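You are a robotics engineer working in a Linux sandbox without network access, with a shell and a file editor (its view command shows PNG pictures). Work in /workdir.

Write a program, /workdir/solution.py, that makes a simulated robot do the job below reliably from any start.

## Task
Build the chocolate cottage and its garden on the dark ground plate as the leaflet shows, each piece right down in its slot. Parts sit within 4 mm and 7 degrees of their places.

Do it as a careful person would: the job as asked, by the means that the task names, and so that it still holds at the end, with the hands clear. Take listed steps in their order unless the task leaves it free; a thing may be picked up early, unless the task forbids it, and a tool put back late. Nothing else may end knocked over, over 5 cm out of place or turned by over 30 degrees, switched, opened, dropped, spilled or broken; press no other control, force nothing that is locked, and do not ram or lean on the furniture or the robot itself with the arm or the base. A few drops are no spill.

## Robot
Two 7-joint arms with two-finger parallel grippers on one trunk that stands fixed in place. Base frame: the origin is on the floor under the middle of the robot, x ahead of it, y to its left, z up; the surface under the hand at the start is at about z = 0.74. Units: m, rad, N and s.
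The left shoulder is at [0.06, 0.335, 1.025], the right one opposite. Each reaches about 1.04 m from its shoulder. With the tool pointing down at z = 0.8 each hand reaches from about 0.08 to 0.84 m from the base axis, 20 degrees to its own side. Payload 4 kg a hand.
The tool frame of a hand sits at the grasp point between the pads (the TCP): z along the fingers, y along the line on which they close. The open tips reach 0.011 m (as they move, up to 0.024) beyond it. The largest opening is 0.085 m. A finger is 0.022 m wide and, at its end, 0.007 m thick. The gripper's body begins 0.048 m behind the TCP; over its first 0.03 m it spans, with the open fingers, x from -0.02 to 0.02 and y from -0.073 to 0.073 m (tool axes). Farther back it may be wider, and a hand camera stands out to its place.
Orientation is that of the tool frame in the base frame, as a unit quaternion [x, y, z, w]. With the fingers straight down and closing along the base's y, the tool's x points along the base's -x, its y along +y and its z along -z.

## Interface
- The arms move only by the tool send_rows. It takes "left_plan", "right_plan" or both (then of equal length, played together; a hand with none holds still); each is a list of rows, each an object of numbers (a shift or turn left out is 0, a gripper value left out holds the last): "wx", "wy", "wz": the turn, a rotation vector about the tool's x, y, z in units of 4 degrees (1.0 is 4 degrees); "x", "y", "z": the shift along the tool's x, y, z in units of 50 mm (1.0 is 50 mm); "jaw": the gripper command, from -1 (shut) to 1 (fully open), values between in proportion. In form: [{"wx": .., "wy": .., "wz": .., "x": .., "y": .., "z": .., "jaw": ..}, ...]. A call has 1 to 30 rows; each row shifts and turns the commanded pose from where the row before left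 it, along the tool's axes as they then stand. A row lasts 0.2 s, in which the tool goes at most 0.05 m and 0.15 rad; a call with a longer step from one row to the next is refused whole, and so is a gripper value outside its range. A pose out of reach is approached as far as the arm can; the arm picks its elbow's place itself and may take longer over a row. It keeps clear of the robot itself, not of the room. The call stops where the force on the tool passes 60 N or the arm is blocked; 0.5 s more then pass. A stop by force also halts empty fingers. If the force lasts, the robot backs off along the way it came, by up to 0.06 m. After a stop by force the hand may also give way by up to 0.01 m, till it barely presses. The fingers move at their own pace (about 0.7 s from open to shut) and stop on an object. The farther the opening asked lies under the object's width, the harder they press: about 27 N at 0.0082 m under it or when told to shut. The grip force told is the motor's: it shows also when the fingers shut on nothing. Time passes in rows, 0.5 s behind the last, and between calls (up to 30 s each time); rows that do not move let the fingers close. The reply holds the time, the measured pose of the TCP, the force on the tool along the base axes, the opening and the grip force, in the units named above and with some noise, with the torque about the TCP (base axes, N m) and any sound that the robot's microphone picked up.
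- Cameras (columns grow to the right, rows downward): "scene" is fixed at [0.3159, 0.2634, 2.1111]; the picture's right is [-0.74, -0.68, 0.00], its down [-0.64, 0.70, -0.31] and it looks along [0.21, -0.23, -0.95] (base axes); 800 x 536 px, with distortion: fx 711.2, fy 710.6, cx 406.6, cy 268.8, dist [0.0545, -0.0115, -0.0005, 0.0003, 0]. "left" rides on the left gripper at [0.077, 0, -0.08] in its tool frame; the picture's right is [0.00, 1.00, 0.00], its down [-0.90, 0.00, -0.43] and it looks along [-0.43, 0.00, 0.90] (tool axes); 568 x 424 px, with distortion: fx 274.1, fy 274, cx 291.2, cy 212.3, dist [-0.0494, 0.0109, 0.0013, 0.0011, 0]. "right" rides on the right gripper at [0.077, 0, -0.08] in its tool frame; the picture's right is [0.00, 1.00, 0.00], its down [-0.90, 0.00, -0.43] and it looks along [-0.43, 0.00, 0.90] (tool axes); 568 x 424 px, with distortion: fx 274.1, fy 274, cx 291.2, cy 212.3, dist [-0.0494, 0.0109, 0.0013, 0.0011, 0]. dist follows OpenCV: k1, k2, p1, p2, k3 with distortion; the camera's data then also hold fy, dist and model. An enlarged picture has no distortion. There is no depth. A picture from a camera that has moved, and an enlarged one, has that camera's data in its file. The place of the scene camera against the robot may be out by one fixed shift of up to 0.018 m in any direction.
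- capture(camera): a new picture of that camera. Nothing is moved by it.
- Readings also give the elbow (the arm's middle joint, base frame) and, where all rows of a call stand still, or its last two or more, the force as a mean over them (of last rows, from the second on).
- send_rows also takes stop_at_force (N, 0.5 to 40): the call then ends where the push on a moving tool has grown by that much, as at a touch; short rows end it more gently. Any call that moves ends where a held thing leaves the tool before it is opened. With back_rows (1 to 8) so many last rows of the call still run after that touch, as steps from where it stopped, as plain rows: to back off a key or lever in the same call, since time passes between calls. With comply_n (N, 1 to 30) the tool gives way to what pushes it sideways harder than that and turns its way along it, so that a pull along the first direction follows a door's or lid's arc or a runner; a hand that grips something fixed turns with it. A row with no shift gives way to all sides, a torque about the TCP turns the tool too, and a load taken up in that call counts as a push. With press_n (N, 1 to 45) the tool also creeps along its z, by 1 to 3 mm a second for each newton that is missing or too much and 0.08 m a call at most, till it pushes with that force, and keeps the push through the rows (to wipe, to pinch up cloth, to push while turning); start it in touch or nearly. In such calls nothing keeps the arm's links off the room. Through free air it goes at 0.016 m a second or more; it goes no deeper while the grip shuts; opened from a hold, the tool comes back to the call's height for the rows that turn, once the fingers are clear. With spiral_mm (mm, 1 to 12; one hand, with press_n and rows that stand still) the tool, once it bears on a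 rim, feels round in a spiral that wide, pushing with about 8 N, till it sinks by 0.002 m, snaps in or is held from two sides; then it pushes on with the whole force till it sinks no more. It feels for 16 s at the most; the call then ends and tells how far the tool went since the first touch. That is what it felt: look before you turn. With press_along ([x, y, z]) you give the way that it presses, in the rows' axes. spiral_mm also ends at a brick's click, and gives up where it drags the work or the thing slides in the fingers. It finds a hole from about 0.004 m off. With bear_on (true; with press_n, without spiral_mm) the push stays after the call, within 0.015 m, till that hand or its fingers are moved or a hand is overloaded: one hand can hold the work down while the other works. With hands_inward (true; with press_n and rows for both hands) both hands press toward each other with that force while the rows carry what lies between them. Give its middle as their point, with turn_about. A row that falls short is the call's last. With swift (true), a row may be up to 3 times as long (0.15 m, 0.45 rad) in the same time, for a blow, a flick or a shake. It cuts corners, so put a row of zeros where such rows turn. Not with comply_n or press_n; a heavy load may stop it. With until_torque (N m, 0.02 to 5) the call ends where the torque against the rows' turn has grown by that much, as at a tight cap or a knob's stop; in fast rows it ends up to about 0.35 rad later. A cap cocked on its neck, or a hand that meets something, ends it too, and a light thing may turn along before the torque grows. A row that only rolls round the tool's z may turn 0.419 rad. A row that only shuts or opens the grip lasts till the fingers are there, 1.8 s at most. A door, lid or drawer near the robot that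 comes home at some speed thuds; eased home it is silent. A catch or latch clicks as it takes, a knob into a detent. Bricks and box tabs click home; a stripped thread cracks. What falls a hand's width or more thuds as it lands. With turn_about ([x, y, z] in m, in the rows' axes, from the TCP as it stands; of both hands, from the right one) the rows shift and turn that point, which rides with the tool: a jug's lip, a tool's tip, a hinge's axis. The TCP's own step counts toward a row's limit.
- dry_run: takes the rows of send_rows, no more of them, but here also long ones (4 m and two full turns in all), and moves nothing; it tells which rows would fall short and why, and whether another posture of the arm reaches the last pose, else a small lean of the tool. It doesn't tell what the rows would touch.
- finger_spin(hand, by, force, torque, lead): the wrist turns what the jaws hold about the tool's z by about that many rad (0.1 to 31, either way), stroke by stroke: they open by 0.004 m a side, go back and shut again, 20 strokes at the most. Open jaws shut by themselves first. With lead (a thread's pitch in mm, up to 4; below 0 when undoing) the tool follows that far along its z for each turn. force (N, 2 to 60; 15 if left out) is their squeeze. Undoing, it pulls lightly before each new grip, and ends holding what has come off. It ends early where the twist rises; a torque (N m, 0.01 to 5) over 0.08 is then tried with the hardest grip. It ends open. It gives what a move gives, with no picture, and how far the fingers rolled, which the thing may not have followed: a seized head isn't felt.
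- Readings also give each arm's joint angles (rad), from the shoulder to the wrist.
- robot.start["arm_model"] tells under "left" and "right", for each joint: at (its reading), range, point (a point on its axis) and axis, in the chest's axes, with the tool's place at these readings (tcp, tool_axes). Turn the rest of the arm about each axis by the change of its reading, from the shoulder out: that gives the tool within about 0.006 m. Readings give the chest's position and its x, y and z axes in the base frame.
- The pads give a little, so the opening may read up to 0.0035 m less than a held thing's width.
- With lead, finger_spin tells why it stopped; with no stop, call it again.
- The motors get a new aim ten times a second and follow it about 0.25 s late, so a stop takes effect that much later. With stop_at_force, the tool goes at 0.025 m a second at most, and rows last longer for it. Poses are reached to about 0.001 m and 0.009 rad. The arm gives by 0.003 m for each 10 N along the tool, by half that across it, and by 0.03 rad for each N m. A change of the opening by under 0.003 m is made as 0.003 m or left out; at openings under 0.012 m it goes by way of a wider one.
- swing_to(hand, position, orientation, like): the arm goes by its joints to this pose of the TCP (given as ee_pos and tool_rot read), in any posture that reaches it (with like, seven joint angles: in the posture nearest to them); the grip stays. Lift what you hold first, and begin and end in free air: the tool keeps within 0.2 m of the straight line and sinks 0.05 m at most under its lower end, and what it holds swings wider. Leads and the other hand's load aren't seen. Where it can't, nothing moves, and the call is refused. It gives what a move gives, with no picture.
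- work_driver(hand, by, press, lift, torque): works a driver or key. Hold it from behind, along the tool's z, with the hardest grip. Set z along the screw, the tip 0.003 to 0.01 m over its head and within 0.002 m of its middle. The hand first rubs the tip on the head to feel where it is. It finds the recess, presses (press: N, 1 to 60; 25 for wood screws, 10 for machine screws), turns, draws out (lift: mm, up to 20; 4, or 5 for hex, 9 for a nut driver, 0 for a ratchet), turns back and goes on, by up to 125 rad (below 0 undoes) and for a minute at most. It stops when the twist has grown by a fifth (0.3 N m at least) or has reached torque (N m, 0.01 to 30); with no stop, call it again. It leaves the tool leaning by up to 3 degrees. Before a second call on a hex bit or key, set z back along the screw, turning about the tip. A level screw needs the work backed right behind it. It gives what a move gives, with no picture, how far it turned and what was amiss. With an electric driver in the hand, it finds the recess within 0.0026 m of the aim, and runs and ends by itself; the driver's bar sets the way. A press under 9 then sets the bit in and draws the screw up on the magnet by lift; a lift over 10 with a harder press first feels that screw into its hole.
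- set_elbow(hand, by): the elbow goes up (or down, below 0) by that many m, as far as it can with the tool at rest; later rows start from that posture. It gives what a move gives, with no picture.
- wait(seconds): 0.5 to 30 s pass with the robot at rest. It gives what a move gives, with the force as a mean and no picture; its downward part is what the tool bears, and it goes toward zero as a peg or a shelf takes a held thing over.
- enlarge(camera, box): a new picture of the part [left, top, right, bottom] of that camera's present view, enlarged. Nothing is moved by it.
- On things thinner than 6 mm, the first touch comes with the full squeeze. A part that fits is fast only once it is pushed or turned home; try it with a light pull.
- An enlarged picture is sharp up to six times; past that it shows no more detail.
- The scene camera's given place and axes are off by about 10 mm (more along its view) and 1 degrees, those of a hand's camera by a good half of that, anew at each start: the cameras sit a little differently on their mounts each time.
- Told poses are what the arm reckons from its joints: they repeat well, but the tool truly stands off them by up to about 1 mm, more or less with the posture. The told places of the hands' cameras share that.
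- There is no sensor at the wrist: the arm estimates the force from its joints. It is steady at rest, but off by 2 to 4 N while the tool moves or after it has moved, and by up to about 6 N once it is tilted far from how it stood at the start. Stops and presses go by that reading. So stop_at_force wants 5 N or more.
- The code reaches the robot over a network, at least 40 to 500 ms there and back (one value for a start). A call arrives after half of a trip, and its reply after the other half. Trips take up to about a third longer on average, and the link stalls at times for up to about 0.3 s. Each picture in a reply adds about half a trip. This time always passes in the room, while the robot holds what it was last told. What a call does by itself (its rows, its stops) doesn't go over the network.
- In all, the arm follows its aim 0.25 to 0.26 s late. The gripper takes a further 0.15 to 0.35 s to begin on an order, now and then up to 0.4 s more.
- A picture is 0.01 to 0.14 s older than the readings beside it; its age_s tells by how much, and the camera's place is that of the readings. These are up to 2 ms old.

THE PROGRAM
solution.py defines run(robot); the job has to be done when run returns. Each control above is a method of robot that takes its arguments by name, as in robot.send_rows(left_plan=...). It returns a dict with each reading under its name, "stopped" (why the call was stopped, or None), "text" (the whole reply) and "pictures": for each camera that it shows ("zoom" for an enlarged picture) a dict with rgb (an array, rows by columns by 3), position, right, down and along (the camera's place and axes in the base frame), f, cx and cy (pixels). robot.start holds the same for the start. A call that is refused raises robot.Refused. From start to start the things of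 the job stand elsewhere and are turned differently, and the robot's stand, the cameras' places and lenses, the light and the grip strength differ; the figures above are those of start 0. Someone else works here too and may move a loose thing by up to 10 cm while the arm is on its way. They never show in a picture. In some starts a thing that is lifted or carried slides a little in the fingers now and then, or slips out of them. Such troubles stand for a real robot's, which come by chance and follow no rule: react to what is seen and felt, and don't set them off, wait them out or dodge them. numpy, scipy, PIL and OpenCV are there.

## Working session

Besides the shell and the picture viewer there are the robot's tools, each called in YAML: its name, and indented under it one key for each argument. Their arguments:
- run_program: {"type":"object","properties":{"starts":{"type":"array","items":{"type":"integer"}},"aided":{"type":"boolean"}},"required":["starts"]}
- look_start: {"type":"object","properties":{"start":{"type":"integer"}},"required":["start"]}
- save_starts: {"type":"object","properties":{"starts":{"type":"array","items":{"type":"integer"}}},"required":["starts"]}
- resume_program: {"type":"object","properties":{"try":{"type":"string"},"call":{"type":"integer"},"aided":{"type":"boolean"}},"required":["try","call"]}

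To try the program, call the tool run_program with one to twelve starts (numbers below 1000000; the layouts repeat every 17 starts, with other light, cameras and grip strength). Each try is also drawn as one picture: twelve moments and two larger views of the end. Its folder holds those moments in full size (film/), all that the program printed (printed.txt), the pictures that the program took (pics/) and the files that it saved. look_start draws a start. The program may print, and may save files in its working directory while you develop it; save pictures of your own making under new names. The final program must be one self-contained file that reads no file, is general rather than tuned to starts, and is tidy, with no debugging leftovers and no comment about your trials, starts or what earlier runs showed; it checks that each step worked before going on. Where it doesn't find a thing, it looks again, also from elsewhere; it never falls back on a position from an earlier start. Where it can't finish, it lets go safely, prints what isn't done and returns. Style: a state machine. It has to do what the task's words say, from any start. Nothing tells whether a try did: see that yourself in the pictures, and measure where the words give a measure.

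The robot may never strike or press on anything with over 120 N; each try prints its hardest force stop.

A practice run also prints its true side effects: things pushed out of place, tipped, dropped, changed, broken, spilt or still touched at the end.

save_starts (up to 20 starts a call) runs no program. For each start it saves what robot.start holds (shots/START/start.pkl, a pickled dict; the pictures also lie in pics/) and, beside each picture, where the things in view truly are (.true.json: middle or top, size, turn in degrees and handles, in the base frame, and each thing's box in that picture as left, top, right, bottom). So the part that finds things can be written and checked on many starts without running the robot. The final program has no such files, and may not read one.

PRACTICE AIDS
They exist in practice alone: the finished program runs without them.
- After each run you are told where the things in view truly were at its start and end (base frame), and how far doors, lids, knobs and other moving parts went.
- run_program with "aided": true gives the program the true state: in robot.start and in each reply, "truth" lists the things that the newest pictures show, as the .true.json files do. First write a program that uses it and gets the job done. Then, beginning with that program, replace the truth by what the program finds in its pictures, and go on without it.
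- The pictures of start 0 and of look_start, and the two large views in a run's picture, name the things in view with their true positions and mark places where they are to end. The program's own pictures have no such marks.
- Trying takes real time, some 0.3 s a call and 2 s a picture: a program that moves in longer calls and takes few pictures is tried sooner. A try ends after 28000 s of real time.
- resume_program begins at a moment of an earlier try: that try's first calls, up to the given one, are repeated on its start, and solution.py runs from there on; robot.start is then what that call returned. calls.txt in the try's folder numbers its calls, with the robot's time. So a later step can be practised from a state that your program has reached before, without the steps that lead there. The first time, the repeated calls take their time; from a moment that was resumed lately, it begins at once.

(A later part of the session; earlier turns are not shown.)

```bash
cd /workdir; cat src/a_geometry.py src/b_parts.py src/c_arm.py
```

```text
from dataclasses import dataclass, replace
from enum import Enum, auto
from functools import cached_property, lru_cache
from itertools import product

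import cv2
import numpy as np
from scipy.ndimage import gaussian_filter, gaussian_filter1d, maximum_filter
from scipy.spatial import ConvexHull
from scipy.spatial.distance import cdist
from scipy.spatial.transform import Rotation

MM = 0.001
DEG = np.pi / 180
X, Y, Z = np.eye(3)
HANDS = ("left", "right")
OTHER = {"left": "right", "right": "left"}
SIDE = {"left": 1.0, "right": -1.0}


# ---------------------------------------------------------------- poses

def pose(rot=np.eye(3), at=(0, 0, 0)):
    T = np.eye(4)
    T[:3, :3], T[:3, 3] = rot, at
    return T


def spin(vector):
    return cv2.Rodrigues(np.asarray(vector, float))[0]


def turn(axis, degrees):
    return pose(spin(axis * degrees * DEG))


def shift(at):
    return pose(at=at)


def twist(v):
    """The pose of a shift v[:3] and a rotation vector v[3:]."""
    return pose(spin(v[3:]), v[:3])


def untwist(T):
    return np.r_[T[:3, 3], Rotation.from_matrix(T[:3, :3]).as_rotvec()]


def inv(T):
    return np.linalg.inv(T)


def apply(T, points):
    """Many points by one pose, or one point by many poses."""
    return (points @ T[:3, :3].T if T.ndim == 2 else T[:, :3, :3] @ points) + T[..., :3, 3]


def unit(v):
    return v / np.maximum(np.linalg.norm(v, axis=-1, keepdims=True), 1e-12)


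def aimed(z, near_x):
    """Axes with z along the first direction and x as near as can be to the second."""
    z = unit(z)
    y = unit(np.cross(z, near_x))
    return np.c_[np.cross(y, z), y, z]


def gap(A, B):
    """Distance and angle between two poses."""
    v = untwist(inv(A) @ B)
    return np.linalg.norm(v[:3]), np.linalg.norm(v[3:])


def blend(A, B, share):
    v = untwist(inv(A) @ B)
    return A @ twist(v * share)


def line(A, B, pace=0.04, turning=0.1):
    """Poses on the straight way from A to B, without A."""
    distance, angle = gap(A, B)
    count = int(max(distance / pace, angle / turning)) + 1
    return [blend(A, B, (k + 1) / count) for k in range(count)]


def yaw(T):
    return np.arctan2(T[1, 0], T[0, 0]) / DEG


def raised(T, height):
    return shift(Z * height) @ T


# ---------------------------------------------------------------- solids

COLOURS = {
    "table": (170, 170, 170), "milk": (94, 64, 47), "dark": (62, 52, 50), "slot": (22, 17, 16),
    "gold": (163, 134, 51), "blue": (124, 167, 191), "cream": (177, 170, 149), "pink": (135, 81, 94),
    "green": (72, 102, 61), "red": (170, 55, 53), "wafer": (170, 136, 81), "black": (26, 27, 27),
    "robot": (170, 172, 175)}
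COLOUR_ID = {name: i for i, name in enumerate(COLOURS)}
PALETTE = np.array(list(COLOURS.values()), float)


class Solid:
    """A convex solid of one colour. Only an exact one lends its edges to fits; paint takes no room."""

    def __init__(self, points_mm, colour, exact=True, paint=False):
        self.points = np.array(points_mm, float) * MM
        self.colour, self.exact, self.paint = COLOUR_ID[colour], exact, paint
        self.low, self.high = self.points.min(0), self.points.max(0)
        hull = ConvexHull(self.points)
        same = np.abs(hull.equations[:, None] - hull.equations[None]).max(2) < 1e-6
        first, face = np.unique(same.argmax(1), return_inverse=True)
        self.planes = hull.equations[first]
        self.triangles, self.normals = self.points[hull.simplices], hull.equations[:, :3]
        edges = []
        for i, (corners, beside) in enumerate(zip(hull.simplices, hull.neighbors)):
            for k, j in enumerate(beside):
                if j > i and face[i] != face[j]:
                    a, b = self.points[np.delete(corners, k)]
                    edges.append([a, b, self.planes[face[i], :3], self.planes[face[j], :3]])
        self.edges = np.array(edges)

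    def distance(self, points):
        return (points @ self.planes[:, :3].T + self.planes[:, 3]).max(1)

    def skin(self, step):
        """Points spread over the surface."""
        out = []
        for a, b, c in self.triangles:
            n = int(np.ceil(max(np.linalg.norm([b - a, c - a, c - b], axis=1)) / step))
            i, j = np.nonzero(np.add.outer(np.arange(n + 1), np.arange(n + 1)) <= n)
            out.append(a + np.outer(i / n, b - a) + np.outer(j / n, c - a))
        out = np.vstack(out)
        keep = np.unique(np.round(out / (0.8 * step)), axis=0, return_index=True)[1]
        return np.vstack([self.points, out[keep]])


def box(x, y, z, colour, **kind):
    return Solid(list(product(x, y, z)), colour, **kind)


def plank(outline, half, colour, **kind):
    """An outline in x and z, reaching from -half to half in y."""
    return Solid([(x, y, z) for x, z in outline for y in (-half, half)], colour, **kind)


def lathe(profile, colour, sides=24, **kind):
    """A profile of (radius, z), turned about z."""
    angles = np.arange(sides) * 2 * np.pi / sides
    return Solid([(r * np.cos(a), r * np.sin(a), z) for r, z in profile for a in angles], colour, **kind)


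def both(outline):
    return [outline, [(-x, z) for x, z in outline]]


def whole(half_outline):
    return half_outline + [(-x, z) for x, z in half_outline]


class Shape:
    """A union of convex solids. Its holes take no room, but are not drawn."""

    def __init__(self, solids, holes=()):
        self.solids, self.holes = solids, holes
        self.bulk = [s for s in solids if not s.paint]
        self.corners = np.vstack([s.points for s in solids])
        self.low, self.high = self.corners.min(0), self.corners.max(0)
        self.middle = (self.low + self.high) / 2
        self.frame = np.array(list(product(*zip(self.low, self.high))))
        self.radius = np.linalg.norm(self.corners - self.middle, axis=1).max()
        self.edges = np.vstack([s.edges for s in solids if s.exact] or [np.zeros((0, 4, 3))])

    @cached_property
    def skin(self):
        return np.vstack([s.skin(np.clip(np.linalg.norm(s.high - s.low) / 9, 4 * MM, 14 * MM)) for s in self.bulk])

    @cached_property
    def speckle(self):
        """Points strewn over the outer surface, more densely on the telling icing, with their normals and colours."""
        rng, triangles = np.random.default_rng(0), np.vstack([s.triangles for s in self.solids])
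        normals = np.vstack([s.normals for s in self.solids])
        colours = np.concatenate([[s.colour] * len(s.triangles) for s in self.solids])
        areas = np.linalg.norm(np.cross(triangles[:, 1] - triangles[:, 0], triangles[:, 2] - triangles[:, 0]), axis=1)
        areas[colours == COLOUR_ID["cream"]] *= 3
        chosen = rng.choice(len(areas), 1200, p=areas / areas.sum())
        points = np.einsum("kc,kcx->kx", rng.dirichlet(np.ones(3), len(chosen)), triangles[chosen])
        over = points + 0.01 * MM * normals[chosen]
        outer = np.all([s.distance(over) > 0 for s in self.solids], axis=0)
        return points[outer], normals[chosen][outer], colours[chosen][outer]

    def distance(self, points, limit):
        """For each point, a lower bound of its distance from the shape (below 0 inside), up to the limit."""
        out = np.full(len(points), limit)
        for s in self.bulk:
            near = np.nonzero(((points > s.low - limit) & (points < s.high + limit)).all(1))[0]
            out[near] = np.minimum(out[near], s.distance(points[near]))
        inside = np.nonzero(out < 0)[0]
        for hole in self.holes if len(inside) else ():
            out[inside] = np.maximum(out[inside], np.minimum(-hole.distance(points[inside]), 0))
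        return out

    def cast(self, origin, rays):
        """Depth, colour and normal at which each ray first meets the shape."""
        depth = np.full(len(rays), np.inf)
        colour, normal = np.zeros(len(rays), int), np.zeros((len(rays), 3))
        to_middle = self.middle - origin
        near = np.nonzero(to_middle @ to_middle - (rays @ to_middle) ** 2 < self.radius ** 2)[0]
        for s in self.solids if len(near) else ():
            rate = rays[near] @ s.planes[:, :3].T
            rate[np.abs(rate) < 1e-12] = 1e-12
            t = -(s.planes[:, :3] @ origin + s.planes[:, 3]) / rate
            entries = np.where(rate < 0, t, -np.inf)
            enter, leave = entries.max(1), np.where(rate > 0, t, np.inf).min(1)
            hit = (enter < leave) & (enter > 0) & (enter < depth[near])
            depth[near[hit]], colour[near[hit]] = enter[hit], s.colour
            normal[near[hit]] = s.planes[entries[hit].argmax(1), :3]
        return depth, colour, normal


class Frame:
    """A pose that may ride on a parent. Once freed, a fit may shift it along and turn it about its pivot's axes."""

    def __init__(self, local, parent=None):
        self.base, self.parent = local, parent
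        self.change, self.pivot, self.spread = np.zeros(6), np.eye(4), None

    @property
    def local(self):
        return self.base @ self.pivot @ twist(self.change) @ inv(self.pivot) if self.change.any() else self.base

    @property
    def pose(self):
        return self.local if self.parent is None else self.parent.pose @ self.local

    @property
    def chain(self):
        return [self] if self.parent is None else self.parent.chain + [self]

    def put(self, T, parent=None):
        self.base, self.parent, self.change = (T if parent is None else inv(parent.pose) @ T), parent, np.zeros(6)

    def free(self, spread, pivot=np.eye(4)):
        self.base, self.change, self.pivot = twist(untwist(self.local)), np.zeros(6), pivot
        return self.allow(spread)

    def allow(self, spread):
        """How far it may be from where it was freed, in mm and degrees."""
        self.spread = np.maximum(spread, 0.001) * np.repeat([MM, DEG], 3)
        return self


class Thing(Frame):
    """A shape at a pose."""

    def __init__(self, shape, local, parent=None, kind=None):
        super().__init__(local, parent)
        self.shape, self.kind = shape, kind

    @property
    def middle(self):
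        return apply(self.pose, self.shape.middle)

    @property
    def corners(self):
        return apply(self.pose, self.shape.corners)

    def loosen(self, spread):
        """Frees it along and about the base's axes through its middle."""
        return self.free(spread, inv(self.pose) @ shift(self.middle))


def cast(things, origin, rays):
    """Depth, colour and normal at which each ray first meets one of the things."""
    depth, colour, normal = np.full(len(rays), np.inf), np.zeros(len(rays), int), np.zeros((len(rays), 3))
    for thing in things:
        T = thing.pose
        rot = T[:3, :3]
        d, c, n = thing.shape.cast((origin - T[:3, 3]) @ rot, rays @ rot)
        nearer = d < depth
        depth[nearer], colour[nearer], normal[nearer] = d[nearer], c[nearer], n[nearer] @ rot.T
    return depth, colour, normal


def distances(cloud, things, limit):
    """For each point its distance from the things, up to the limit."""
    room, (x, y, z) = np.full(len(cloud), limit), np.ascontiguousarray(cloud.T)
    for thing in things:
        T = thing.pose
        frame = apply(T, thing.shape.frame)
        low, high = frame.min(0) - limit, frame.max(0) + limit
        near = np.nonzero((z < high[2]) & (z > low[2]) & (y < high[1]) & (y > low[1]) & (x < high[0]) & (x > low[0]))[0]
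        if len(near):
            room[near] = np.minimum(room[near], thing.shape.distance(apply(inv(T), cloud[near]), limit))
    return room


def swept(points, poses):
    """The points at each of the poses."""
    poses = np.reshape(poses, (-1, 4, 4))
    return points @ poses[:, :3, :3].transpose(0, 2, 1) + poses[:, None, :3, 3]


def clearance(points, poses, things, limit):
    """For each pose of the points, their least distance from the things, up to the limit."""
    cloud = swept(points, poses)
    return distances(cloud.reshape(-1, 3), things, limit).reshape(cloud.shape[:2]).min(1)


# ---------------------------------------------------------------- the kit (mm; z up from each part's foot)

def standing(x, y, z, degrees=0):
    return shift(np.array([x, y, z]) * MM) @ turn(Z, degrees)


def paint(outline, half, colour="cream"):
    return plank(outline, half + 0.2, colour, paint=True)


def rectangle(x0, x1, z0, z1):
    return [(x0, z0), (x1, z0), (x1, z1), (x0, z1)]


def arc(radius, z, angles):
    return [(radius * np.cos(a * DEG), z + radius * np.sin(a * DEG)) for a in angles]


def foot(half_width, half, top, colour, left=None):
    """The bevelled lower end of a part, which goes into a slot."""
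    left = -half_width if left is None else left
    return Solid(list(product((left, half_width), (-half, half), (BEVEL[1], top)))
                 + list(product((left + BEVEL[0], half_width - BEVEL[0]), (BEVEL[0] - half, half - BEVEL[0]), (0,))),
                 colour)


def planks(outlines, half, colour):
    return [plank(outline, half, colour) for outline in outlines]


def gable_shape():
    eaves = both([(38, 54.3), (44.7, 48.7), (53.7, 59.4), (49.6, 62.9), (45.6, 58.1)])
    return Shape([foot(38, 4, 20, "milk"), plank(whole([(38, 20), (38, 64.4), (0, 96.3)]), 4, "milk")]
                 + planks([[(x, z) for x, z in e[:2] + e[4:]] + [(e[0][0], 64.4)] for e in eaves], 4, "milk")
                 + planks([e[1:] for e in eaves], 4, "milk") + [paint(arc(8, 71.3, range(0, 360, 15)), 4)])


def wall_shape():
    panes = [p for x in (9.8, 19.3) for z in (27, 37.7) for p in both(rectangle(x, x + 8.2, z, z + 9.3))]
    return Shape([foot(30, 4, 20, "milk"), plank(rectangle(-41, 41, 9.6, 63), 4, "milk")] + [paint(p, 4) for p in panes])


def door_shape():
    return Shape([foot(13, 3, 20, "pink"), plank([(-13, 20), (13, 20)] + arc(13, 39, range(0, 181, 15)), 3, "pink"),
                  paint(whole([(0, 33), (5, 39), (0, 45)]), 3)])


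def chimney_shape():
    courses = [box((-10.2, 10.2), (-10.2, 10.2), (z, z + 1.3), "milk", paint=True) for z in range(21, 96, 12)]
    body = box((-9.75, 9.75), (-9.75, 9.75), (0, 100.7), "dark")
    return Shape([body, lathe([(4, 99), (4, 108.5), (2.8, 111)], "dark")] + courses)


def tree_shape(slit, top):
    """A tree half with a slit from below or from above."""
    tiers = [[(27.2, 18), (14.5, 44)], [(22, 44), (9.7, 68)]]
    if slit == "below":
        solids = [foot(14, 2.85, 18, "green", left=3.4), foot(-3.4, 2.85, 18, "green", left=-14)]
        outlines = both(tiers[0] + [(3.4, 44), (3.4, 18)]) + [whole(tiers[1]), whole([(15.7, 68), (0, top)])]
    else:
        solids = [foot(14, 2.85, 18, "green")]
        outlines = ([whole(tiers[0])] + both(tiers[1] + [(3.4, 68), (3.4, 44)])
                    + both([(15.7, 68), (6.6, top), (4.9, top), (3.4, 68)]))
    return Shape(solids + planks(outlines, 2.85, "green"))


def fence_shape():
    pickets = [[(x - 4.6, 20), (x + 4.6, 20), (x + 4.6, 30.5), (x, 37), (x - 4.6, 30.5)] for x in 9.2 * np.arange(-2, 3)]
    joints = [paint(rectangle(x - 0.5, x + 0.5, 10, 30), 3, "milk") for x in 9.2 * np.arange(-1.5, 2)]
    return Shape([foot(23, 3, 20, "cream")] + planks(pickets, 3, "cream") + joints)
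< truncated lines 384-421 >
...would flatten it

    @property
    def soft(self):
        return bool(self.squeezes)

    @property
    def round(self):
        return bool(self.pinches) and self.pinches[0][2] == (0, 0)

    def resting(self, rest, heading, level):
        """Its pose on a surface of this height, with its middle over the origin."""
        T = turn(Z, heading) @ turn(X, rest)
        return shift(np.r_[-apply(T, self.shape.middle)[:2], level - apply(T, self.shape.corners)[:, 2].min()]) @ T

    def levelled(self, T):
        """A round piece may be taken as rolled so that its pinch lies level."""
        near_x = Z if self.pinches[0][0] is Y else np.cross(Z, T[:3, 2])
        return pose(aimed(T[:3, 2], near_x + 1e-3 * T[:3, 0]), T[:3, 3]) if self.round else T

    @cached_property
    def symmetries(self):
        flips = [np.eye(4)] + [turn(X, 180)] * self.alike_upside_down
        return np.array([turn(Z, k * 360 / self.turns) @ flip for k in range(self.turns) for flip in flips])

    def nearest(self, T, like):
        """Of the poses that look the same as T, the one turned least from the other pose."""
        alike = T @ self.symmetries
        return alike[np.einsum("kij,ij->k", alike[:, :3, :3], like[:3, :3]).argmax()]

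    def sits_at(self, T, place):
        """Whether a piece at this pose is right down in that place."""
        place = self.nearest(place, T)
        place = pose(aimed(place[:3, 2], T[:3, 0]), place[:3, 3]) if self.round else place
        error = apply(T, self.shape.middle) - apply(place, self.shape.middle)
        return np.linalg.norm(error) < 3 * MM and error[2] < 2 * MM and gap(place, T)[1] < 5 * DEG


BEVEL = (0.7, 3.0)
PLATE_TOP, SLOT_FLOOR, RACK_FLOOR = 17, 8, 4
PLATE_SLOTS = [(5, 68, 76, 8), (5, -24, 76, 8), (-29, 22, 8, 60), (39, 22, 8, 60), (5, -34.5, 26, 6), (77, 40, 20, 20),
               (94, -28, 14, 14), (-86, 25, 28, 6), (-86, 25, 6, 28), (-90, -74, 46, 6), (-40, -74, 46, 6), (50, -74, 46, 6)]
ROUND = 24

PLATE = Kind("ground plate", plate_shape(), turns=1, rests=(0,))
GABLE = Kind("gable", gable_shape(), ((Y, 8, (-38, 38), (0, 96)), (X, 76, (-4, 4), (3, 48))))
WALL = Kind("side wall", wall_shape(), ((Y, 8, (-41, 41), (0, 63)), (Z, 63, (-29, 29), (-3, 3))))
DOOR = Kind("door", door_shape(), ((Y, 6, (-13, 13), (0, 52)), (X, 26, (-3, 3), (3, 39))))
CHIMNEY = Kind("chimney", chimney_shape(), ((Y, 19.5, (-9, 9), (3, 99)),), turns=4, rests=(0, 90))
ROOF = Kind("roof", roof_shape(), ((X, 57.4, (-57, 57), (10, 17)),), turns=1, rests=(0, 180))
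FENCE = Kind("fence", fence_shape(), ((Y, 6, (-23, 23), (0, 37)), (X, 46, (-3, 3), (3, 30))))
LOWER_TREE = Kind("lower tree half", tree_shape("above", 87), ((Y, 6, (-27, 27), (0, 87)), (X, 28, (-3, 3), (3, 17))), yielding=True)
UPPER_TREE = Kind("upper tree half", tree_shape("below", 101), ((Y, 6, (-27, 27), (0, 101)), (X, 28, (-3, 3), (3, 17))), yielding=True)
STALK = Kind("toadstool stalk", Shape([lathe([(6, 0), (6.7, 3), (6.7, 30), (5.4, 33)], "cream")]),
             ((Y, 13.5, (0, 0), (3, 30)),), ROUND, rests=(0, 90))
POT = Kind("chimney top", Shape([lathe([(9, 0), (8, 15)], "cream"), lathe([(9, 15), (9, 18.2)], "cream"),
                                 lathe([(4.5, 18), (4.5, 18.22)], "slot", paint=True)]),
           ((Y, 17.4, (0, 0), (0, 18)),), ROUND, (-0.2, 0.2, 0.6, 1, 1.4, 1.8), (0, 90, 180))
HAT = Kind("toadstool hat", Shape([lathe([(18, 0), (18.4, 7), (16, 13), (10, 17.5), (3, 19.2)], "red")]),
           ((Y, 36.5, (0, 0), (0, 7.5)),), ROUND, (0.4, 0.8, 1.2, 1.6, 2), (0, 180))
WAFER = Kind("wafer roll", Shape([lathe([(5.5, -55), (5.5, 55)], "wafer")]),
             ((X, 11, (0, 0), (-55, 55)),), 2, (0.8, 1.2), alike_upside_down=True)

HOUSE_STOCK = [(GABLE, -55, 25), (GABLE, -55, 75), (WALL, -55, -75), (WALL, -55, -25),
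               (CHIMNEY, 65, 60), (STALK, 65, -10), (DOOR, 65, -75)]
GARDEN_STOCK = [(LOWER_TREE, -40, 50), (UPPER_TREE, 50, 50), (FENCE, -40, -50), (FENCE, -40, 0), (FENCE, 50, 0)]
RACKS = {Kind("house rack", rack_shape(120, 100, HOUSE_STOCK), turns=1, rests=(0,)): HOUSE_STOCK,
         Kind("garden rack", rack_shape(90, 75, GARDEN_STOCK), turns=1, rests=(0,)): GARDEN_STOCK}
LOOSE = [ROOF, ROOF, WAFER, HAT, POT]


@dataclass(eq=False)
class Step:
    """A piece's seat on the plate. Heights are in mm over that seat."""
    name: str
    kind: Kind
    seat: np.ndarray
    narrows: tuple = (PLATE_TOP - SLOT_FLOOR,)      # heights at which it enters a gap
    let_go: float = 0                               # height at which it is let go
    leeway: float = 1                               # how much wider than a slot that gap is
    slants: tuple = ()                              # poses over which it enters the first gaps, instead of the seat


def leaflet_steps():
    def slot(index, degrees=0):
        return standing(*PLATE_SLOTS[index][:2], SLOT_FLOOR, degrees)

    def wall(name, index):
        """It goes between the gables one shoulder after the other, each with room to spare."""
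        slants = [slot(index) @ standing(0, aside, 9.6) @ turn(X, 3.5) @ standing(0, 0, -9.6, 90) for aside in (1.5, -1.5)]
        return Step(name, WALL, slot(index, 90), (64.5, 59, 53, 9), slants=tuple(slants))

    house = standing(5, 22, SLOT_FLOOR)
    eave = standing(45.3, 0, 58.35) @ turn(Y, 40) @ standing(-28.7, 0, -10)
    return [Step("back gable", GABLE, slot(0)), Step("front gable", GABLE, slot(1)), wall("right wall", 3), wall("left wall", 2),
            Step("chimney", CHIMNEY, slot(5)), Step("door", DOOR, slot(4)),
            Step("right roof", ROOF, house @ eave, (14,), 0.6, 2),
            Step("left roof", ROOF, house @ turn(Z, 180) @ eave, (14,), 0.6, 2),
            Step("chimney top", POT, slot(5) @ standing(0, 0, 100.7), (11,), 0, 2),
            Step("wafer roll", WAFER, house @ standing(0, 0, 101.8) @ turn(X, 90), (10,), 4, 2),
            Step("toadstool stalk", STALK, slot(6)), Step("lower tree half", LOWER_TREE, slot(7)),
            Step("toadstool hat", HAT, slot(6) @ standing(0, 0, 25.1), (8,), 0, 2),
            Step("upper tree half", UPPER_TREE, slot(8, 90), (87, 44, 9)),
            Step("middle fence", FENCE, slot(10)), Step("left fence", FENCE, slot(9)), Step("right fence", FENCE, slot(11))]


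# ---------------------------------------------------------------- the hand (mm, in the tool frame)

FULL_OPENING = 85.3 * MM
WRIST_BACK = 0.3094


def tip_reach(opening):
    """How far the fingertips stand beyond the TCP at this opening."""
    return np.sqrt(0.0575 ** 2 - (opening / 2 - 0.0057) ** 2) - 0.033


def rod(a, b, radius, half, side):
    """A link of a finger between two (y, z) joints."""
    ring = [(radius * np.cos(t), radius * np.sin(t)) for t in np.arange(8) * np.pi / 4]
    return Solid([(x, side * (y + dy), z + dz) for x in (-half, half) for y, z in (a, b) for dy, dz in ring],
                 "black", exact=False)


@lru_cache(maxsize=None)
def hand_shape(opening_mm, margin=4):
    """The hand at this opening; all but the fingers is grown by the margin."""
    w, tip, m = opening_mm / 2, tip_reach(opening_mm * MM) / MM, margin
    driver = (1 - opening_mm * MM / FULL_OPENING) * 0.8
    knuckle = (30.6 + 34 * np.cos(driver), -86 + 34 * np.sin(driver))
    pad = whole([(11, tip - 37.5), (11, tip - 2.5), (8.5, tip)])
    fingers, links = [], []
    for side in (1, -1):
        fingers += [Solid([(x, side * y, z) for x, z in pad for y in (w, w + 7)], "black", exact=False),
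                    box((-8, 8), (side * (w + 7), side * (w + 13.5)), (tip - 44, tip - 5.5), "black", exact=False)]
        links += [rod((w + 7.5, tip - 45), (w + 26, tip - 51), 7.5, 14, side),
                  rod((w + 26, tip - 51), knuckle, 8 + m / 2, 14 + m / 2, side),
                  rod((w + 7.5, tip - 45), (13.2, -77.5), 7, 19.5, side)]
    palm = [(x, s * y, z) for x in (-20, 20) for s in (1, -1) for y, z in ((20, -48 + m / 2), (43, -80), (43, -100))]
    camera = [(x, y, z) for y in (-15 - 2 * m, 15 + 2 * m)
              for x, z in ((62 - m, -93 + m), (87, -82 + 2 * m), (101 + 2 * m, -105), (79, -118 - m), (35, -127), (35, -112))]
    return Shape(fingers + [Solid(camera, "black", exact=False), Solid(palm, "black", exact=False)] + links + [
        box((-55 - m, -30), (-17 - m, 17 + m), (-122, -83 + m), "black", exact=False),
        lathe([(39 + m, -99 + m), (39 + m, -150)], "black", 12, exact=False),
        lathe([(39 + m, -150), (48 + m, -260)], "robot", 12, exact=False),
        box((30, 78 + m), (-47 - m, 47 + m), (-175, -141 + m), "robot", exact=False)])


def pad_middle(opening):
    """The place about which a held piece may turn."""
    return shift(Z * (tip_reach(opening) - 8 * MM))


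def sway(shape, local, width):
    """Points, in the tool's frame, of a held piece as it is and as its weight may turn it about the pads."""
    pads = pad_middle(width)
    lever = np.hypot(*apply(inv(pads) @ local, shape.middle)[[0, 2]])
    angles = np.interp(lever, (0.01, 0.025), (12, 55)) * np.linspace(-1, 1, 5)
    points = np.vstack([shape.corners[ConvexHull(shape.corners).vertices], shape.skin[::12]])
    return swept(points, [pads @ turn(Y, angle) @ inv(pads) @ local for angle in angles]).reshape(-1, 3)


def hand_at(opening):
    return hand_shape(round(min(opening, FULL_OPENING) / MM))


@lru_cache(maxsize=None)
def limb_shape(length_mm):
    return Shape([lathe([(30, -50), (55, -20), (55, length_mm + 20), (30, length_mm + 50)], "robot", 8, exact=False)])


# ---------------------------------------------------------------- the arms' kinematics

class Kinematics:
    """One arm, from the model in the start reading."""

    def __init__(self, hand, start):
        model = start["arm_model"][hand]
        chest = pose(np.array(start["chest axes"]).T, start["chest position"])
        self.side = SIDE[hand]
        self.at, self.limits = np.array(model["at"]), np.array(model["range"])
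        self.points, self.axes = apply(chest, np.array(model["point"])), unit(np.array(model["axis"]) @ chest[:3, :3].T)
        self.tool = chest @ pose(Rotation.from_matrix(np.array(model["tool_axes"]).T).as_matrix(), model["tcp"])
        self.shoulder = self.points[1]
        self.span = np.linalg.norm(np.diff(self.points[[1, 3, 5]], axis=0), axis=1).sum()
        self.cross = np.array([np.cross(np.eye(3), a) for a in self.axes])
        self.shunned = []
        self.resting = self.postures([pose(np.diag([-1.0, 1, -1]), (0.4, 0.4 * self.side, 1.02))])[0][1][0]

    def forward(self, q):
        """Tool poses, joint points and joint axes for a batch of postures."""
        q = np.atleast_2d(q) - self.at
        rot, offset = np.tile(np.eye(3), (len(q), 1, 1)), np.zeros((len(q), 3))
        points, axes = [], []
        for K, point, axis, angle in zip(self.cross, self.points, self.axes, q.T[:, :, None, None]):
            points.append(rot @ point + offset)
            axes.append(rot @ axis)
            rot = rot @ (np.eye(3) + np.sin(angle) * K + (1 - np.cos(angle)) * (K @ K))
            offset = points[-1] - rot @ point
        tools = np.tile(np.eye(4), (len(q), 1, 1))
        tools[:, :3, :3], tools[:, :3, 3] = rot @ self.tool[:3, :3], rot @ self.tool[:3, 3] + offset
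        return tools, np.stack(points, 1), np.stack(axes, 1)

    def spare_reach(self, tools):
        """By how much the wrist stays inside the arm's span at these tool poses."""
        wrists = tools[..., :3, 3] - WRIST_BACK * tools[..., :3, 2]
        return self.span - np.linalg.norm(wrists - self.shoulder, axis=-1)

    def solve(self, target, seeds, rounds=30):
        """The postures, one from each seed that gets there, with the tool at the target, or each at its own."""
        q = np.array(np.atleast_2d(seeds), float)
        for _ in range(rounds):
            tools, points, axes = self.forward(q)
            error = np.c_[target[..., :3, 3] - tools[:, :3, 3],
                          0.3 * Rotation.from_matrix(target[..., :3, :3] @ tools[:, :3, :3].transpose(0, 2, 1)).as_rotvec()]
            there = np.linalg.norm(error, axis=1) < 0.5 * MM
            if there.all():
                break
            J = np.concatenate([np.cross(axes, tools[:, None, :3, 3] - points), 0.3 * axes], axis=2)
            step = (J @ np.linalg.solve(J.transpose(0, 2, 1) @ J + 1e-4 * np.eye(6), error[:, :, None]))[..., 0]
            q += step / np.maximum(1, np.abs(step).max(1, keepdims=True) / 0.5)
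        return q[there]

    def strain(self, q):
        """How awkward each posture is; infinite at a joint's end, with the wrist flipped or with the elbow low."""
        q = np.atleast_2d(q)
        room = np.minimum(q - self.limits[:, 0], self.limits[:, 1] - q)
        elbow = self.forward(q)[1][:, 3] - self.shoulder
        cost = (np.maximum(0.6 - room, 0) ** 2).sum(1) * 4 + np.maximum(0.55 - q[:, 5], 0) ** 2 * 12
        cost += 4 * np.maximum(0.04 - self.side * elbow[:, 1], 0) + 3 * np.maximum(0.2 - elbow[:, 2], 0)
        cost += sum(1.2 * (np.abs(q - shunned).max(1) < 0.25) for shunned in self.shunned)
        return np.where((room.min(1) > 0.13) & (q[:, 5] > 0) & (elbow[:, 2] > -0.05), cost, np.inf)

    def postures(self, path):
        """Postures at the path's first pose from which the arm can follow it, the easiest first, with their strain."""
        seeds = [(out, 0.7, swivel, 1.3, roll, 1.1, wrist) for out, swivel in ((0.3, 0), (0, -0.6), (-0.3, -1.2))
                 for roll in (-0.6, 1.2) for wrist in (-2, 0, 2)]
        found = []
        starts = (self.solve(path[0], seeds) + np.pi) % (2 * np.pi) - np.pi
        starts = starts[np.unique(np.round(starts / 0.15), axis=0, return_index=True)[1]] if len(starts) else starts
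        for q in starts[np.argsort(self.strain(starts))][:6] if len(starts) else ():
            track = [q]
            for target in path[1:]:
                track += list(self.solve(target, track[-1]))
            strain = self.strain(np.array(track)).max()
            if len(track) == len(path) and np.isfinite(strain):
                found.append((strain, np.array(track)))
        return sorted(found, key=lambda entry: entry[0])

    def rest(self, wrist):
        """The posture in which the arm is out of the way, with this angle of its last joint."""
        return np.r_[self.resting[:6], np.clip(wrist, -2.4, 2.4)]

    def bones(self, q):
        """Points along the arm from the shoulder to the wrist, for a batch of postures."""
        joints = self.forward(q)[1][:, [1, 3, 5]]
        return np.vstack([(joints[:, :2] * (1 - share) + joints[:, 1:] * share).reshape(-1, 3) for share in np.linspace(0, 1, 8)])

    def limbs(self, q):
        """Upper arm, forearm and wrist as things."""
        tools, points, _ = self.forward(q)
        joints = list(points[0, [1, 3, 5]]) + [apply(tools[0], -0.24 * Z)]
        return [Thing(limb_shape(round(np.linalg.norm(b - a) / MM, -1)), pose(aimed(b - a, X + Y + Z), a))
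                for a, b in zip(joints, joints[1:])]
```

```bash
cd /workdir; cat src/h_cell.py
```

```text
# ---------------------------------------------------------------- the work cell

TABLE_HEIGHT = 0.74
HEADROOM = 0.14         # nothing on the table stands higher, but for the leaflet at its back
TABLE = Shape([box((400, 1300), (-800, 800), (-40, 0), "table", exact=False)])
BACKDROP = Shape([plank([(0, 0), (160, 340), (400, 340), (400, 0)], 800, "table", exact=False)])
MOUNT_DOUBT, STATION_DOUBT = (6, 6, 6, 0.6, 0.6, 0.6), (0.8, 0.8, 0.8, 0.15, 0.15, 0.15)
SURE, CERTAIN = 0.7, 0.85       # the share of its edges that a thing has to show to be found again, or at first

# Doubts about the place of a piece that should stand in its seat or its rack, in the piece's axes.
MISFITS = [(0, (0.6, 0.6, 0.4, 0.4, 0.4, 1), 0), (0.1, (2, 2, 2, 2, 2, 3), 0), (0.17, (4, 4, 6, 10, 6, 6), 0)]


def halo(shape, T, margin):
    """Corners of a box round the shape at this pose."""
    return apply(T, shape.frame + np.sign(shape.frame - shape.middle) * margin)


class Cell:
    """The two arms and what is known of the things on the table."""

    def __init__(self, robot):
        self.rig = Rig(robot)
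        self.arms = {hand: Arm(self.rig, hand) for hand in HANDS}
        self.table = Thing(TABLE, shift(Z * TABLE_HEIGHT))
        self.missing = [Thing(kind.shape, np.eye(4), kind=kind) for kind in [PLATE, *RACKS, *LOOSE]]
        self.plate, self.strays, self.doubt = self.missing[0], set(), MOUNT_DOUBT
        self.inventory = self.missing + [Thing(kind.shape, standing(x, y, RACK_FLOOR), root, kind)
                                         for root in self.missing for kind, x, y in RACKS.get(root.kind, ())]

    @property
    def things(self):
        """All that stands on the table at a known place."""
        return [t for t in self.inventory if t.chain[0] in self.inventory and t.chain[0] not in self.missing]

    @property
    def level(self):
        return self.table.pose[2, 3]

    @property
    def floor(self):
        return self.level + HEADROOM

    def family(self, root):
        return [thing for thing in self.inventory if root in thing.chain]

    def other(self, arm):
        return self.arms[OTHER[arm.hand]]

    def backdrop(self, points):
        """A leaning wall right behind the plate and these points, where the leaflet may stand."""
        return Thing(BACKDROP, shift((np.vstack([points, self.plate.corners])[:, 0].max() + 0.025, 0, self.level)))

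    def lose(self, thing, astray=False):
        """Forgets where the thing is. A stray may lie anyhow, and is taken before the others of its kind."""
        thing.put(thing.pose)
        self.missing.append(thing)
        self.strays |= {thing} if astray else set()

    # ------------------------------------------------------------ moving

    def router(self, arm, low=False):
        scene = arm, self.other(arm), self.things + [self.table], self.floor
        return Carrier(*scene, Relief(self.things, self.plate, self.level)) if low else Router(*scene)

    def reach(self, arm, goal, posture, apart=0.02, low=False):
        """Takes the tool to the goal if there is a way, and if the other hand is so far from it."""
        hems_in = -arm.side * goal[1, 3] > ACROSS and not self.is_parked(self.other(arm))
        if hems_in or not self.router(arm).arms_are_apart(posture, [goal], apart):
            return False
        detour, departed = False, False
        for _ in range(4):
            legs = self.router(arm, low).route(arm.tool, arm.joints, goal, posture, detour)
            if legs is None:
                break
            if legs[0][1] is None and len(legs) > 1 and not departed:
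                arm.go(legs[0][0])
                departed = True
                continue
            try:
                for target, q in legs:
                    arm.go(target) if q is None else arm.swing(target, q)
                return True
            except Refusal:
                detour = True
        return False

    def travel(self, arm, goal, posture):
        """Takes the tool to the goal, with a load low if it can; the other arm makes way if it has to."""
        other = self.other(arm)
        if arm.side * (other.tool[1, 3] - goal[1, 3]) > 0.03:
            self.park(other)
        for low in (True, False) if arm.load else (False,):
            if self.reach(arm, goal, posture, low=low) or self.park(other) and self.reach(arm, goal, posture, low=low):
                return
        if not (self.park(arm) and self.park(other) and self.reach(arm, goal, posture)):
            raise Setback(f"the {arm.hand} arm finds no free way")

    @staticmethod
    def is_parked(arm):
        return np.abs(arm.model.rest(arm.joints[6]) - arm.joints).max() < 0.2

    def park(self, arm):
        posture = arm.model.rest(arm.joints[6])
        return self.is_parked(arm) or self.reach(arm, arm.model.forward(posture)[0][0], posture)

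    def easiest(self, arm, tool):
        """The posture for a tool pose that is least awkward and least far, with its cost."""
        options = [(strain + 0.2 * np.abs(track[0] - arm.joints).max(), track[0]) for strain, track in arm.model.postures([tool])]
        return min(options, key=lambda option: option[0], default=(np.inf, None))

    def outlook(self, arm, focus, distance, *angles):
        """A list of the nearest tool pose, from this distance on, that looks at the focus from high enough and in reach."""
        tools = np.array([lookout(arm, focus, distance + more, *angles) for more in np.arange(0, 0.16, 0.025)])
        return list(tools[(swept(arm.outline, tools)[..., 2].min(1) > self.floor) & (arm.model.spare_reach(tools) > 0.025)][:1])

    def face(self, arm, focus, distance, elevation, azimuth, rolls=(0, 60, -60)):
        """Points the arm's camera at the focus, about as asked; false if it can't."""
        options = []
        for lower, roll in product((0, 10, 20), rolls):
            for tool in self.outlook(arm, focus, distance, elevation - lower, azimuth, roll):
                cost, posture = self.easiest(arm, tool)
                cost += lower / 10 + 0.4 * bool(roll) + 10 * np.linalg.norm(tool[:3, 3] - focus)
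                options += [(cost, tool, posture)] * (posture is not None)
        return any(self.reach(arm, tool, posture) or self.park(self.other(arm)) and self.reach(arm, tool, posture)
                   for _, tool, posture in sorted(options, key=lambda option: option[0])[:3])

    def lay_down(self, arm):
        """Lowers the load, however it is held, onto a free part of the table, and lets it go."""
        piece, points, relief = arm.load, arm.outline, Relief(self.things, self.plate, self.level)
        middle, lowest = piece.middle, apply(arm.tool, points)[:, 2].min()
        places = np.array(list(product(np.arange(0.52, 0.8, 0.02), np.arange(-0.5, 0.51, 0.02))))
        for place in places[np.argsort(relief.harm(places) + 2 * np.linalg.norm(places - middle[:2], axis=1))]:
            spot = shift(np.r_[place - middle[:2], self.level - lowest]) @ arm.tool
            above = raised(spot, HEADROOM)
            if arm.model.spare_reach(np.array([spot, above])).min() > 0.02:
                room = clearance(points, line(above, spot), self.things, 0.02).min()
                posture = self.easiest(arm, above)[1] if room > 0.015 else None
                if posture is not None:
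                    self.travel(arm, above, posture)
                    arm.way_out = 0.03, above[2, 3]
                    arm.set_down(spot)
                    self.lose(piece, astray=True)
                    return arm.withdraw()
        raise Setback("there is no room to lay the piece down")

    def doubt_meter(self, holder, part):
        """A function that tells how unsure the load's corners are at this pose, for a pose of the watching hand."""
        arm, ghost = self.other(holder), Thing(holder.load.shape, part).loosen((1, 1, 1, 1, 1, 1))
        tool = part @ inv(holder.load.local)
        things = self.things + holder.forearm_at(tool) + [Thing(hand_at(holder.opening), tool)]
        known = information(holder.sight(tool, things, 2), ghost) + np.diag((4 * ghost.spread) ** -2.0)
        known[5, 5] += 1e6 * (holder.load.kind.turns == ROUND)
        levers = [np.c_[np.eye(3), np.cross(corner - ghost.middle, np.eye(3))] for corner in apply(part, ghost.shape.frame)]

        def doubt(spot):
            covariance = np.linalg.inv(known + information(arm.sight(spot, things + [Thing(hand_at(arm.opening), spot)], 2), ghost))
            return np.sqrt(max(np.trace(lever @ covariance @ lever.T) for lever in levers))
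        return doubt

    def watch(self, holder, part, path):
        """Brings the free hand to where its camera tells most about the load, here and at that pose, clear of the path."""
        arm, shape = self.other(holder), holder.load.shape
        busy = [Thing(hand_at(holder.opening + 2 * RELEASE_GAP), T) for T in path] + holder.forearm_at(path[0]) + holder.body
        there, here = self.doubt_meter(holder, part), self.doubt_meter(holder, holder.load.pose)
        outline, options = arm.outline, []
        spots = [lookout(arm, apply(part, shape.middle), *angles) for angles in product((0.23, 0.3), (30, 44, 60), range(-60, 121, 20))]
        for spot in [arm.tool] + spots:
            sight = arm.sight(spot, [])
            if (arm.model.spare_reach(spot) > 0.03 and apply(spot, outline)[:, 2].min() > self.floor - 0.005
                    and sight.shows(sight.project(halo(shape, part, 0.03))[0]).all()
                    and clearance(outline, spot, busy + [self.backdrop(part[:3, 3])], 0.04)[0] > 0.03):
                options.append(((there(spot) + 0.1 * here(spot)) / (0.3 * MM) + 0.3 * bool(gap(spot, arm.tool)[0] > MM), spot))
        options = sorted(options, key=lambda option: option[0])[:12]
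        options = [(cost + extra / 2, spot, q) for cost, spot in options for extra, q in [self.easiest(arm, spot)] if q is not None]
        for _, spot, posture in sorted(options, key=lambda option: option[0]):
            staying = gap(spot, arm.tool)[0] < MM
            if distances(arm.model.bones(arm.joints if staying else posture), busy, 0.09).min() > 0.08:
                if staying or self.reach(arm, spot, posture):
                    return
        if not self.park(arm):
            raise Setback(f"the {arm.hand} hand cannot make way")

    # ------------------------------------------------------------ looking

    def look(self, arm, around=None):
        view = arm.view(self.things + [part for each in self.arms.values() for part in each.body], around)
        view.station.free(self.doubt, arm.mount.local)
        return view

    def register(self, views, root, spread, without=None):
        """Finds a thing that stands on the table anew, near its known place; gives the share of its edges seen."""
        family = [thing for thing in self.family(root) if thing is not without]
        fit(views, [root.loosen((spread, spread, 0, 0, 0, spread * 0.9))], family, rounds=0)
        for view in views:
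            fit([view], [view.station], family, rounds=0)
        fit(views, [root] + [view.station for view in views], family, searches=0)
        return support(views, family)

    def find_plate(self, views, spread):
        if not views or self.register(views, self.plate, spread) < SURE - 0.1:
            self.lose(self.plate)
            raise Setback("the plate is not where it was")

    def look_round(self, spots, distance, count, around=None):
        """Views from the places that show most of the spots, and from different sides."""
        focus, views, seen = spots.mean(0), [], []

        def shown(sight):
            eye = sight.pose[:3, 3]
            free = cast(sight.things, eye, unit(spots - eye))[0] > np.linalg.norm(spots - eye, axis=1) - 2 * MM
            return unit(eye - focus), free & sight.shows(sight.project(spots)[0])

        def gain(option):
            arm, tool, _ = option
            way, worth = shown(arm.sight(tool, self.things + self.other(arm).body))
            for earlier, old in seen:
                worth = worth * np.where(old, 0.1 + 0.5 * min(np.linalg.norm(way - earlier), 1), 1)
            return worth.sum() * (1 if -arm.side * tool[1, 3] < ACROSS else 0.4)

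        options = [(arm, tool, angles) for arm in self.arms.values() if not arm.load
                   for angles in product((38, 55, 78), range(-60, 121, 30)) for tool in self.outlook(arm, focus, distance, *angles)]
        for _ in range(min(count + 6, len(options))):
            arm, _, angles = options.pop(np.argmax([gain(option) for option in options]))
            arm.set_jaws(FULL_OPENING)
            if self.face(arm, focus, distance, *angles):
                views.append(self.look(arm, around))
                fit(views[-1:], [views[-1].station], self.things, rounds=1)
                seen.append(shown(views[-1]))
                if len(views) == count:
                    break
        return views

    def close_looks(self, piece, count, margin=0.03):
        spots = apply(piece.pose, piece.shape.speckle[0][:150])
        return self.look_round(spots, 0.25, count, halo(piece.shape, piece.pose, margin))

    def recheck(self, piece, place, views):
        """Fits a piece anew, in doubt also from elsewhere; unless it is at this place, it is taken as lost."""
        place = piece.kind.nearest(place, piece.pose)
        for last in (False, True):
            piece.put(place, piece.parent)
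            views = views + (self.close_looks(piece, 2) if last else [])
            refind(views, piece.free(np.zeros(6)), MISFITS)
            share, count = agreement(views, [piece])
            if piece.kind.sits_at(piece.pose, place) and (share > 0.5 and count > 15 or last and (share > 0.35 or count <= 15)):
                piece.put(blend(place, piece.pose, 0.6), piece.parent)
                return True
        self.lose(piece, astray=True)
        return False

    def review(self, views, things):
        """Rechecks the pieces that the views don't show as they should."""
        for thing in things:
            share, count = agreement(views, [thing])
            if thing.kind.pinches and share < 0.5 and count > 30:
                self.recheck(thing, thing.pose, [])

    def identify(self, arm, view, root):
        """Places a missing thing if the view shows it resting as usual, and a close look bears that out."""
        family = self.family(root)
        for poses in guesses(view, root.kind, self.level)[:3]:
            if view.shows(view.project(apply(poses[0], root.shape.skin))[0]).mean() < 0.85:
                continue
            close, verdicts = self.look(arm, halo(root.shape, poses[0], 0.02)), []
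            for T in poses:
                root.put(T)
                close.station.change = np.zeros(6)
                fit([close], [root.loosen((6, 6, 0, 0, 0, 7)), close.station], family, searches=2)
                verdicts.append((support([close], family) * (exposure(close, family) > 0.65), root.pose))
            share, T = max(verdicts, key=lambda verdict: verdict[0])
            if share > CERTAIN:
                root.put(T)
                self.missing.remove(root)
                view.things += family
                for thing in self.things:
                    if thing.parent is None and thing.kind in LOOSE and thing is not root:
                        if distances(thing.corners, family, MM).min() < -2 * MM:
                            self.lose(thing)
                return

    def search(self, wanted):
        """Looks from one place after another for things that rest as usual; pieces that don't show so are strays."""
        last = [t.middle[:2] for t in wanted if t.middle[2] > self.level - 0.1] or [(0.7, 0)] * (self.plate in wanted)
        places = [(y >= 0, x, y, 65, 20) for x, y in last[:1]] + [(y < 0, x, y, 55, 50) for x, y in last[:1]]
        places += [(left, x, y if left else -y, elevation, azimuth) for x, y, elevation, azimuth in (
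            (0.7, 0.33, 65, 0), (0.8, 0.15, 55, 40), (0.8, 0.48, 55, -20), (0.6, 0.1, 75, 60), (0.6, 0.5, 75, -30),
            (0.88, 0.3, 50, 10)) for left in (True, False)]
        for left, x, y, elevation, azimuth in places:
            if not set(wanted) & set(self.missing):
                return
            arm = self.arms["left" if left else "right"]
            if not arm.load:
                arm.set_jaws(FULL_OPENING)
                if self.face(arm, np.array([x, y, self.level]), 0.36, elevation, azimuth):
                    view = self.look(arm)
                    for root in [thing for thing in wanted if thing in self.missing]:
                        self.identify(arm, view, root)
        for thing in set(wanted) & set(self.missing):
            if not thing.kind.pinches:
                raise Setback(f"the {thing.kind.name} is not found")
            self.strays.add(thing)

    def pin_down(self, piece, views):
        """Places a stray if the views show it resting about where it is thought to be."""
        span, verdicts = piece.shape.radius + 0.015, []
        ground = Ground(self.things + [self.table], np.maximum(piece.middle - span, (-1, -1, self.level)), piece.middle + span, piece.shape)
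        options = likely_poses(views, piece.kind, ground, [piece.pose])[:5]
        for score, T in options:
            piece.put(piece.kind.levelled(T))
            fit(views, [piece.loosen((2, 2, 2, 4, 4, 4))], [piece], searches=2)
            share = support(views, [piece]) - 30 * max(ground.unrest(piece.pose[None])[0] - 2 * MM, 0)
            hints = agreement(views, [piece], plain=False)[0] + score / max(options[0][0], 0.1)
            verdicts.append((share + 0.5 * hints, share, piece.pose))
        _, share, T = max(verdicts, key=lambda verdict: verdict[0])
        if share < SURE - 0.05:
            return False
        piece.put(piece.kind.levelled(T))
        under = [base for base in self.things if not base.kind.pinches and np.isfinite(cast([base], piece.middle, -Z[None])[0][0])]
        piece.put(piece.pose, *under[:1])
        self.missing.remove(piece)
        return True

    def hints(self, piece, views, place):
        """Poses round this place, apart from each other, at which the views may show a stray; the leaflet's prints count least."""
        back, found, apart = self.plate.corners[:, 0].max() + 0.03, [], []
        for near, far, worth in ((max(place[0] - 0.2, BENCH[0, 0]), back, 1), (back, place[0] + 0.2, 0.2)):
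            if far > near + 0.02 and len(views) > 1:
                low, high = np.array([near, place[1] - 0.2, self.level]), np.array([far, place[1] + 0.2, self.floor])
                ground = Ground(self.things + [self.table], low, high, piece.shape)
                found += [(score * worth, T) for score, T in likely_poses(views, piece.kind, ground, [piece.pose])]
        for score, T in sorted(found, key=lambda entry: -entry[0]):
            if score > 0.007 and all(np.linalg.norm(apply(T - old, piece.shape.middle)) > 0.03 for old in apart):
                apart.append(T)
        return apart[:3]

    def hunt(self, piece):
        """Finds a stray however it lies, beginning where it was last, and makes sure of the pieces near it."""
        last, before = np.clip(piece.middle[:2], *BENCH + [(0.14, 0.1), (-0.2, -0.1)]), piece.pose
        places = sorted(product((0.6, 0.8), np.arange(-0.48, 0.49, 0.24)), key=lambda place: np.linalg.norm(place - last))
        for place in [last, *np.array(places)]:
            spots = np.array([(*place + step, self.level + 0.02) for step in product(np.linspace(-0.13, 0.13, 11), repeat=2)])
            views = self.look_round(spots, 0.32, 4)
            for T in self.hints(piece, views, place):
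                piece.put(T)
                views = self.close_looks(piece, 3) + views
                if self.pin_down(piece, views[:3]):
                    for view in views:
                        view.things.append(piece)
                    for thing in self.things:
                        if thing.kind.pinches and thing is not piece and cdist([thing.middle[:2]], [last, piece.middle[:2]]).min() < 0.13:
                            self.recheck(thing, thing.pose, views)
                    return
            piece.put(before)
        raise Setback(f"the {piece.kind.name} is not found")

    def calibrate(self):
        """Finds from views of the plate how the cameras sit and how high the table is."""
        views = []
        for arm in self.arms.values():
            before = len(views)
            for elevation, azimuth, roll in ((62, 10, 0), (42, -25, 0), (62, 10, -115), (42, 75, 0)):
                if self.face(arm, self.plate.middle, 0.29, elevation, azimuth, [roll * arm.side]):
                    view = self.look(arm)
                    fit([view], [view.station.allow((8, 8, 8, 1, 1, 1))], [self.plate], searches=2)
                    if agreement([view], [self.plate])[0] > SURE:
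                        views.append(view)
            if len(views) - before < 3:
                self.lose(self.plate)
                raise Setback(f"the {arm.hand} camera does not show the plate where it was")
            self.park(arm)
        frames = [arm.mount.free(MOUNT_DOUBT) for arm in self.arms.values()] + [self.plate.loosen((10, 10, 3, 0, 0, 2))]
        fit(views, frames + [view.station.allow((0.5, 0.5, 0.5, 0.08, 0.08, 0.08)) for view in views], [self.plate], 0, 3)
        self.table.put(shift(Z * self.plate.pose[2, 3]))
        self.doubt = STATION_DOUBT
```

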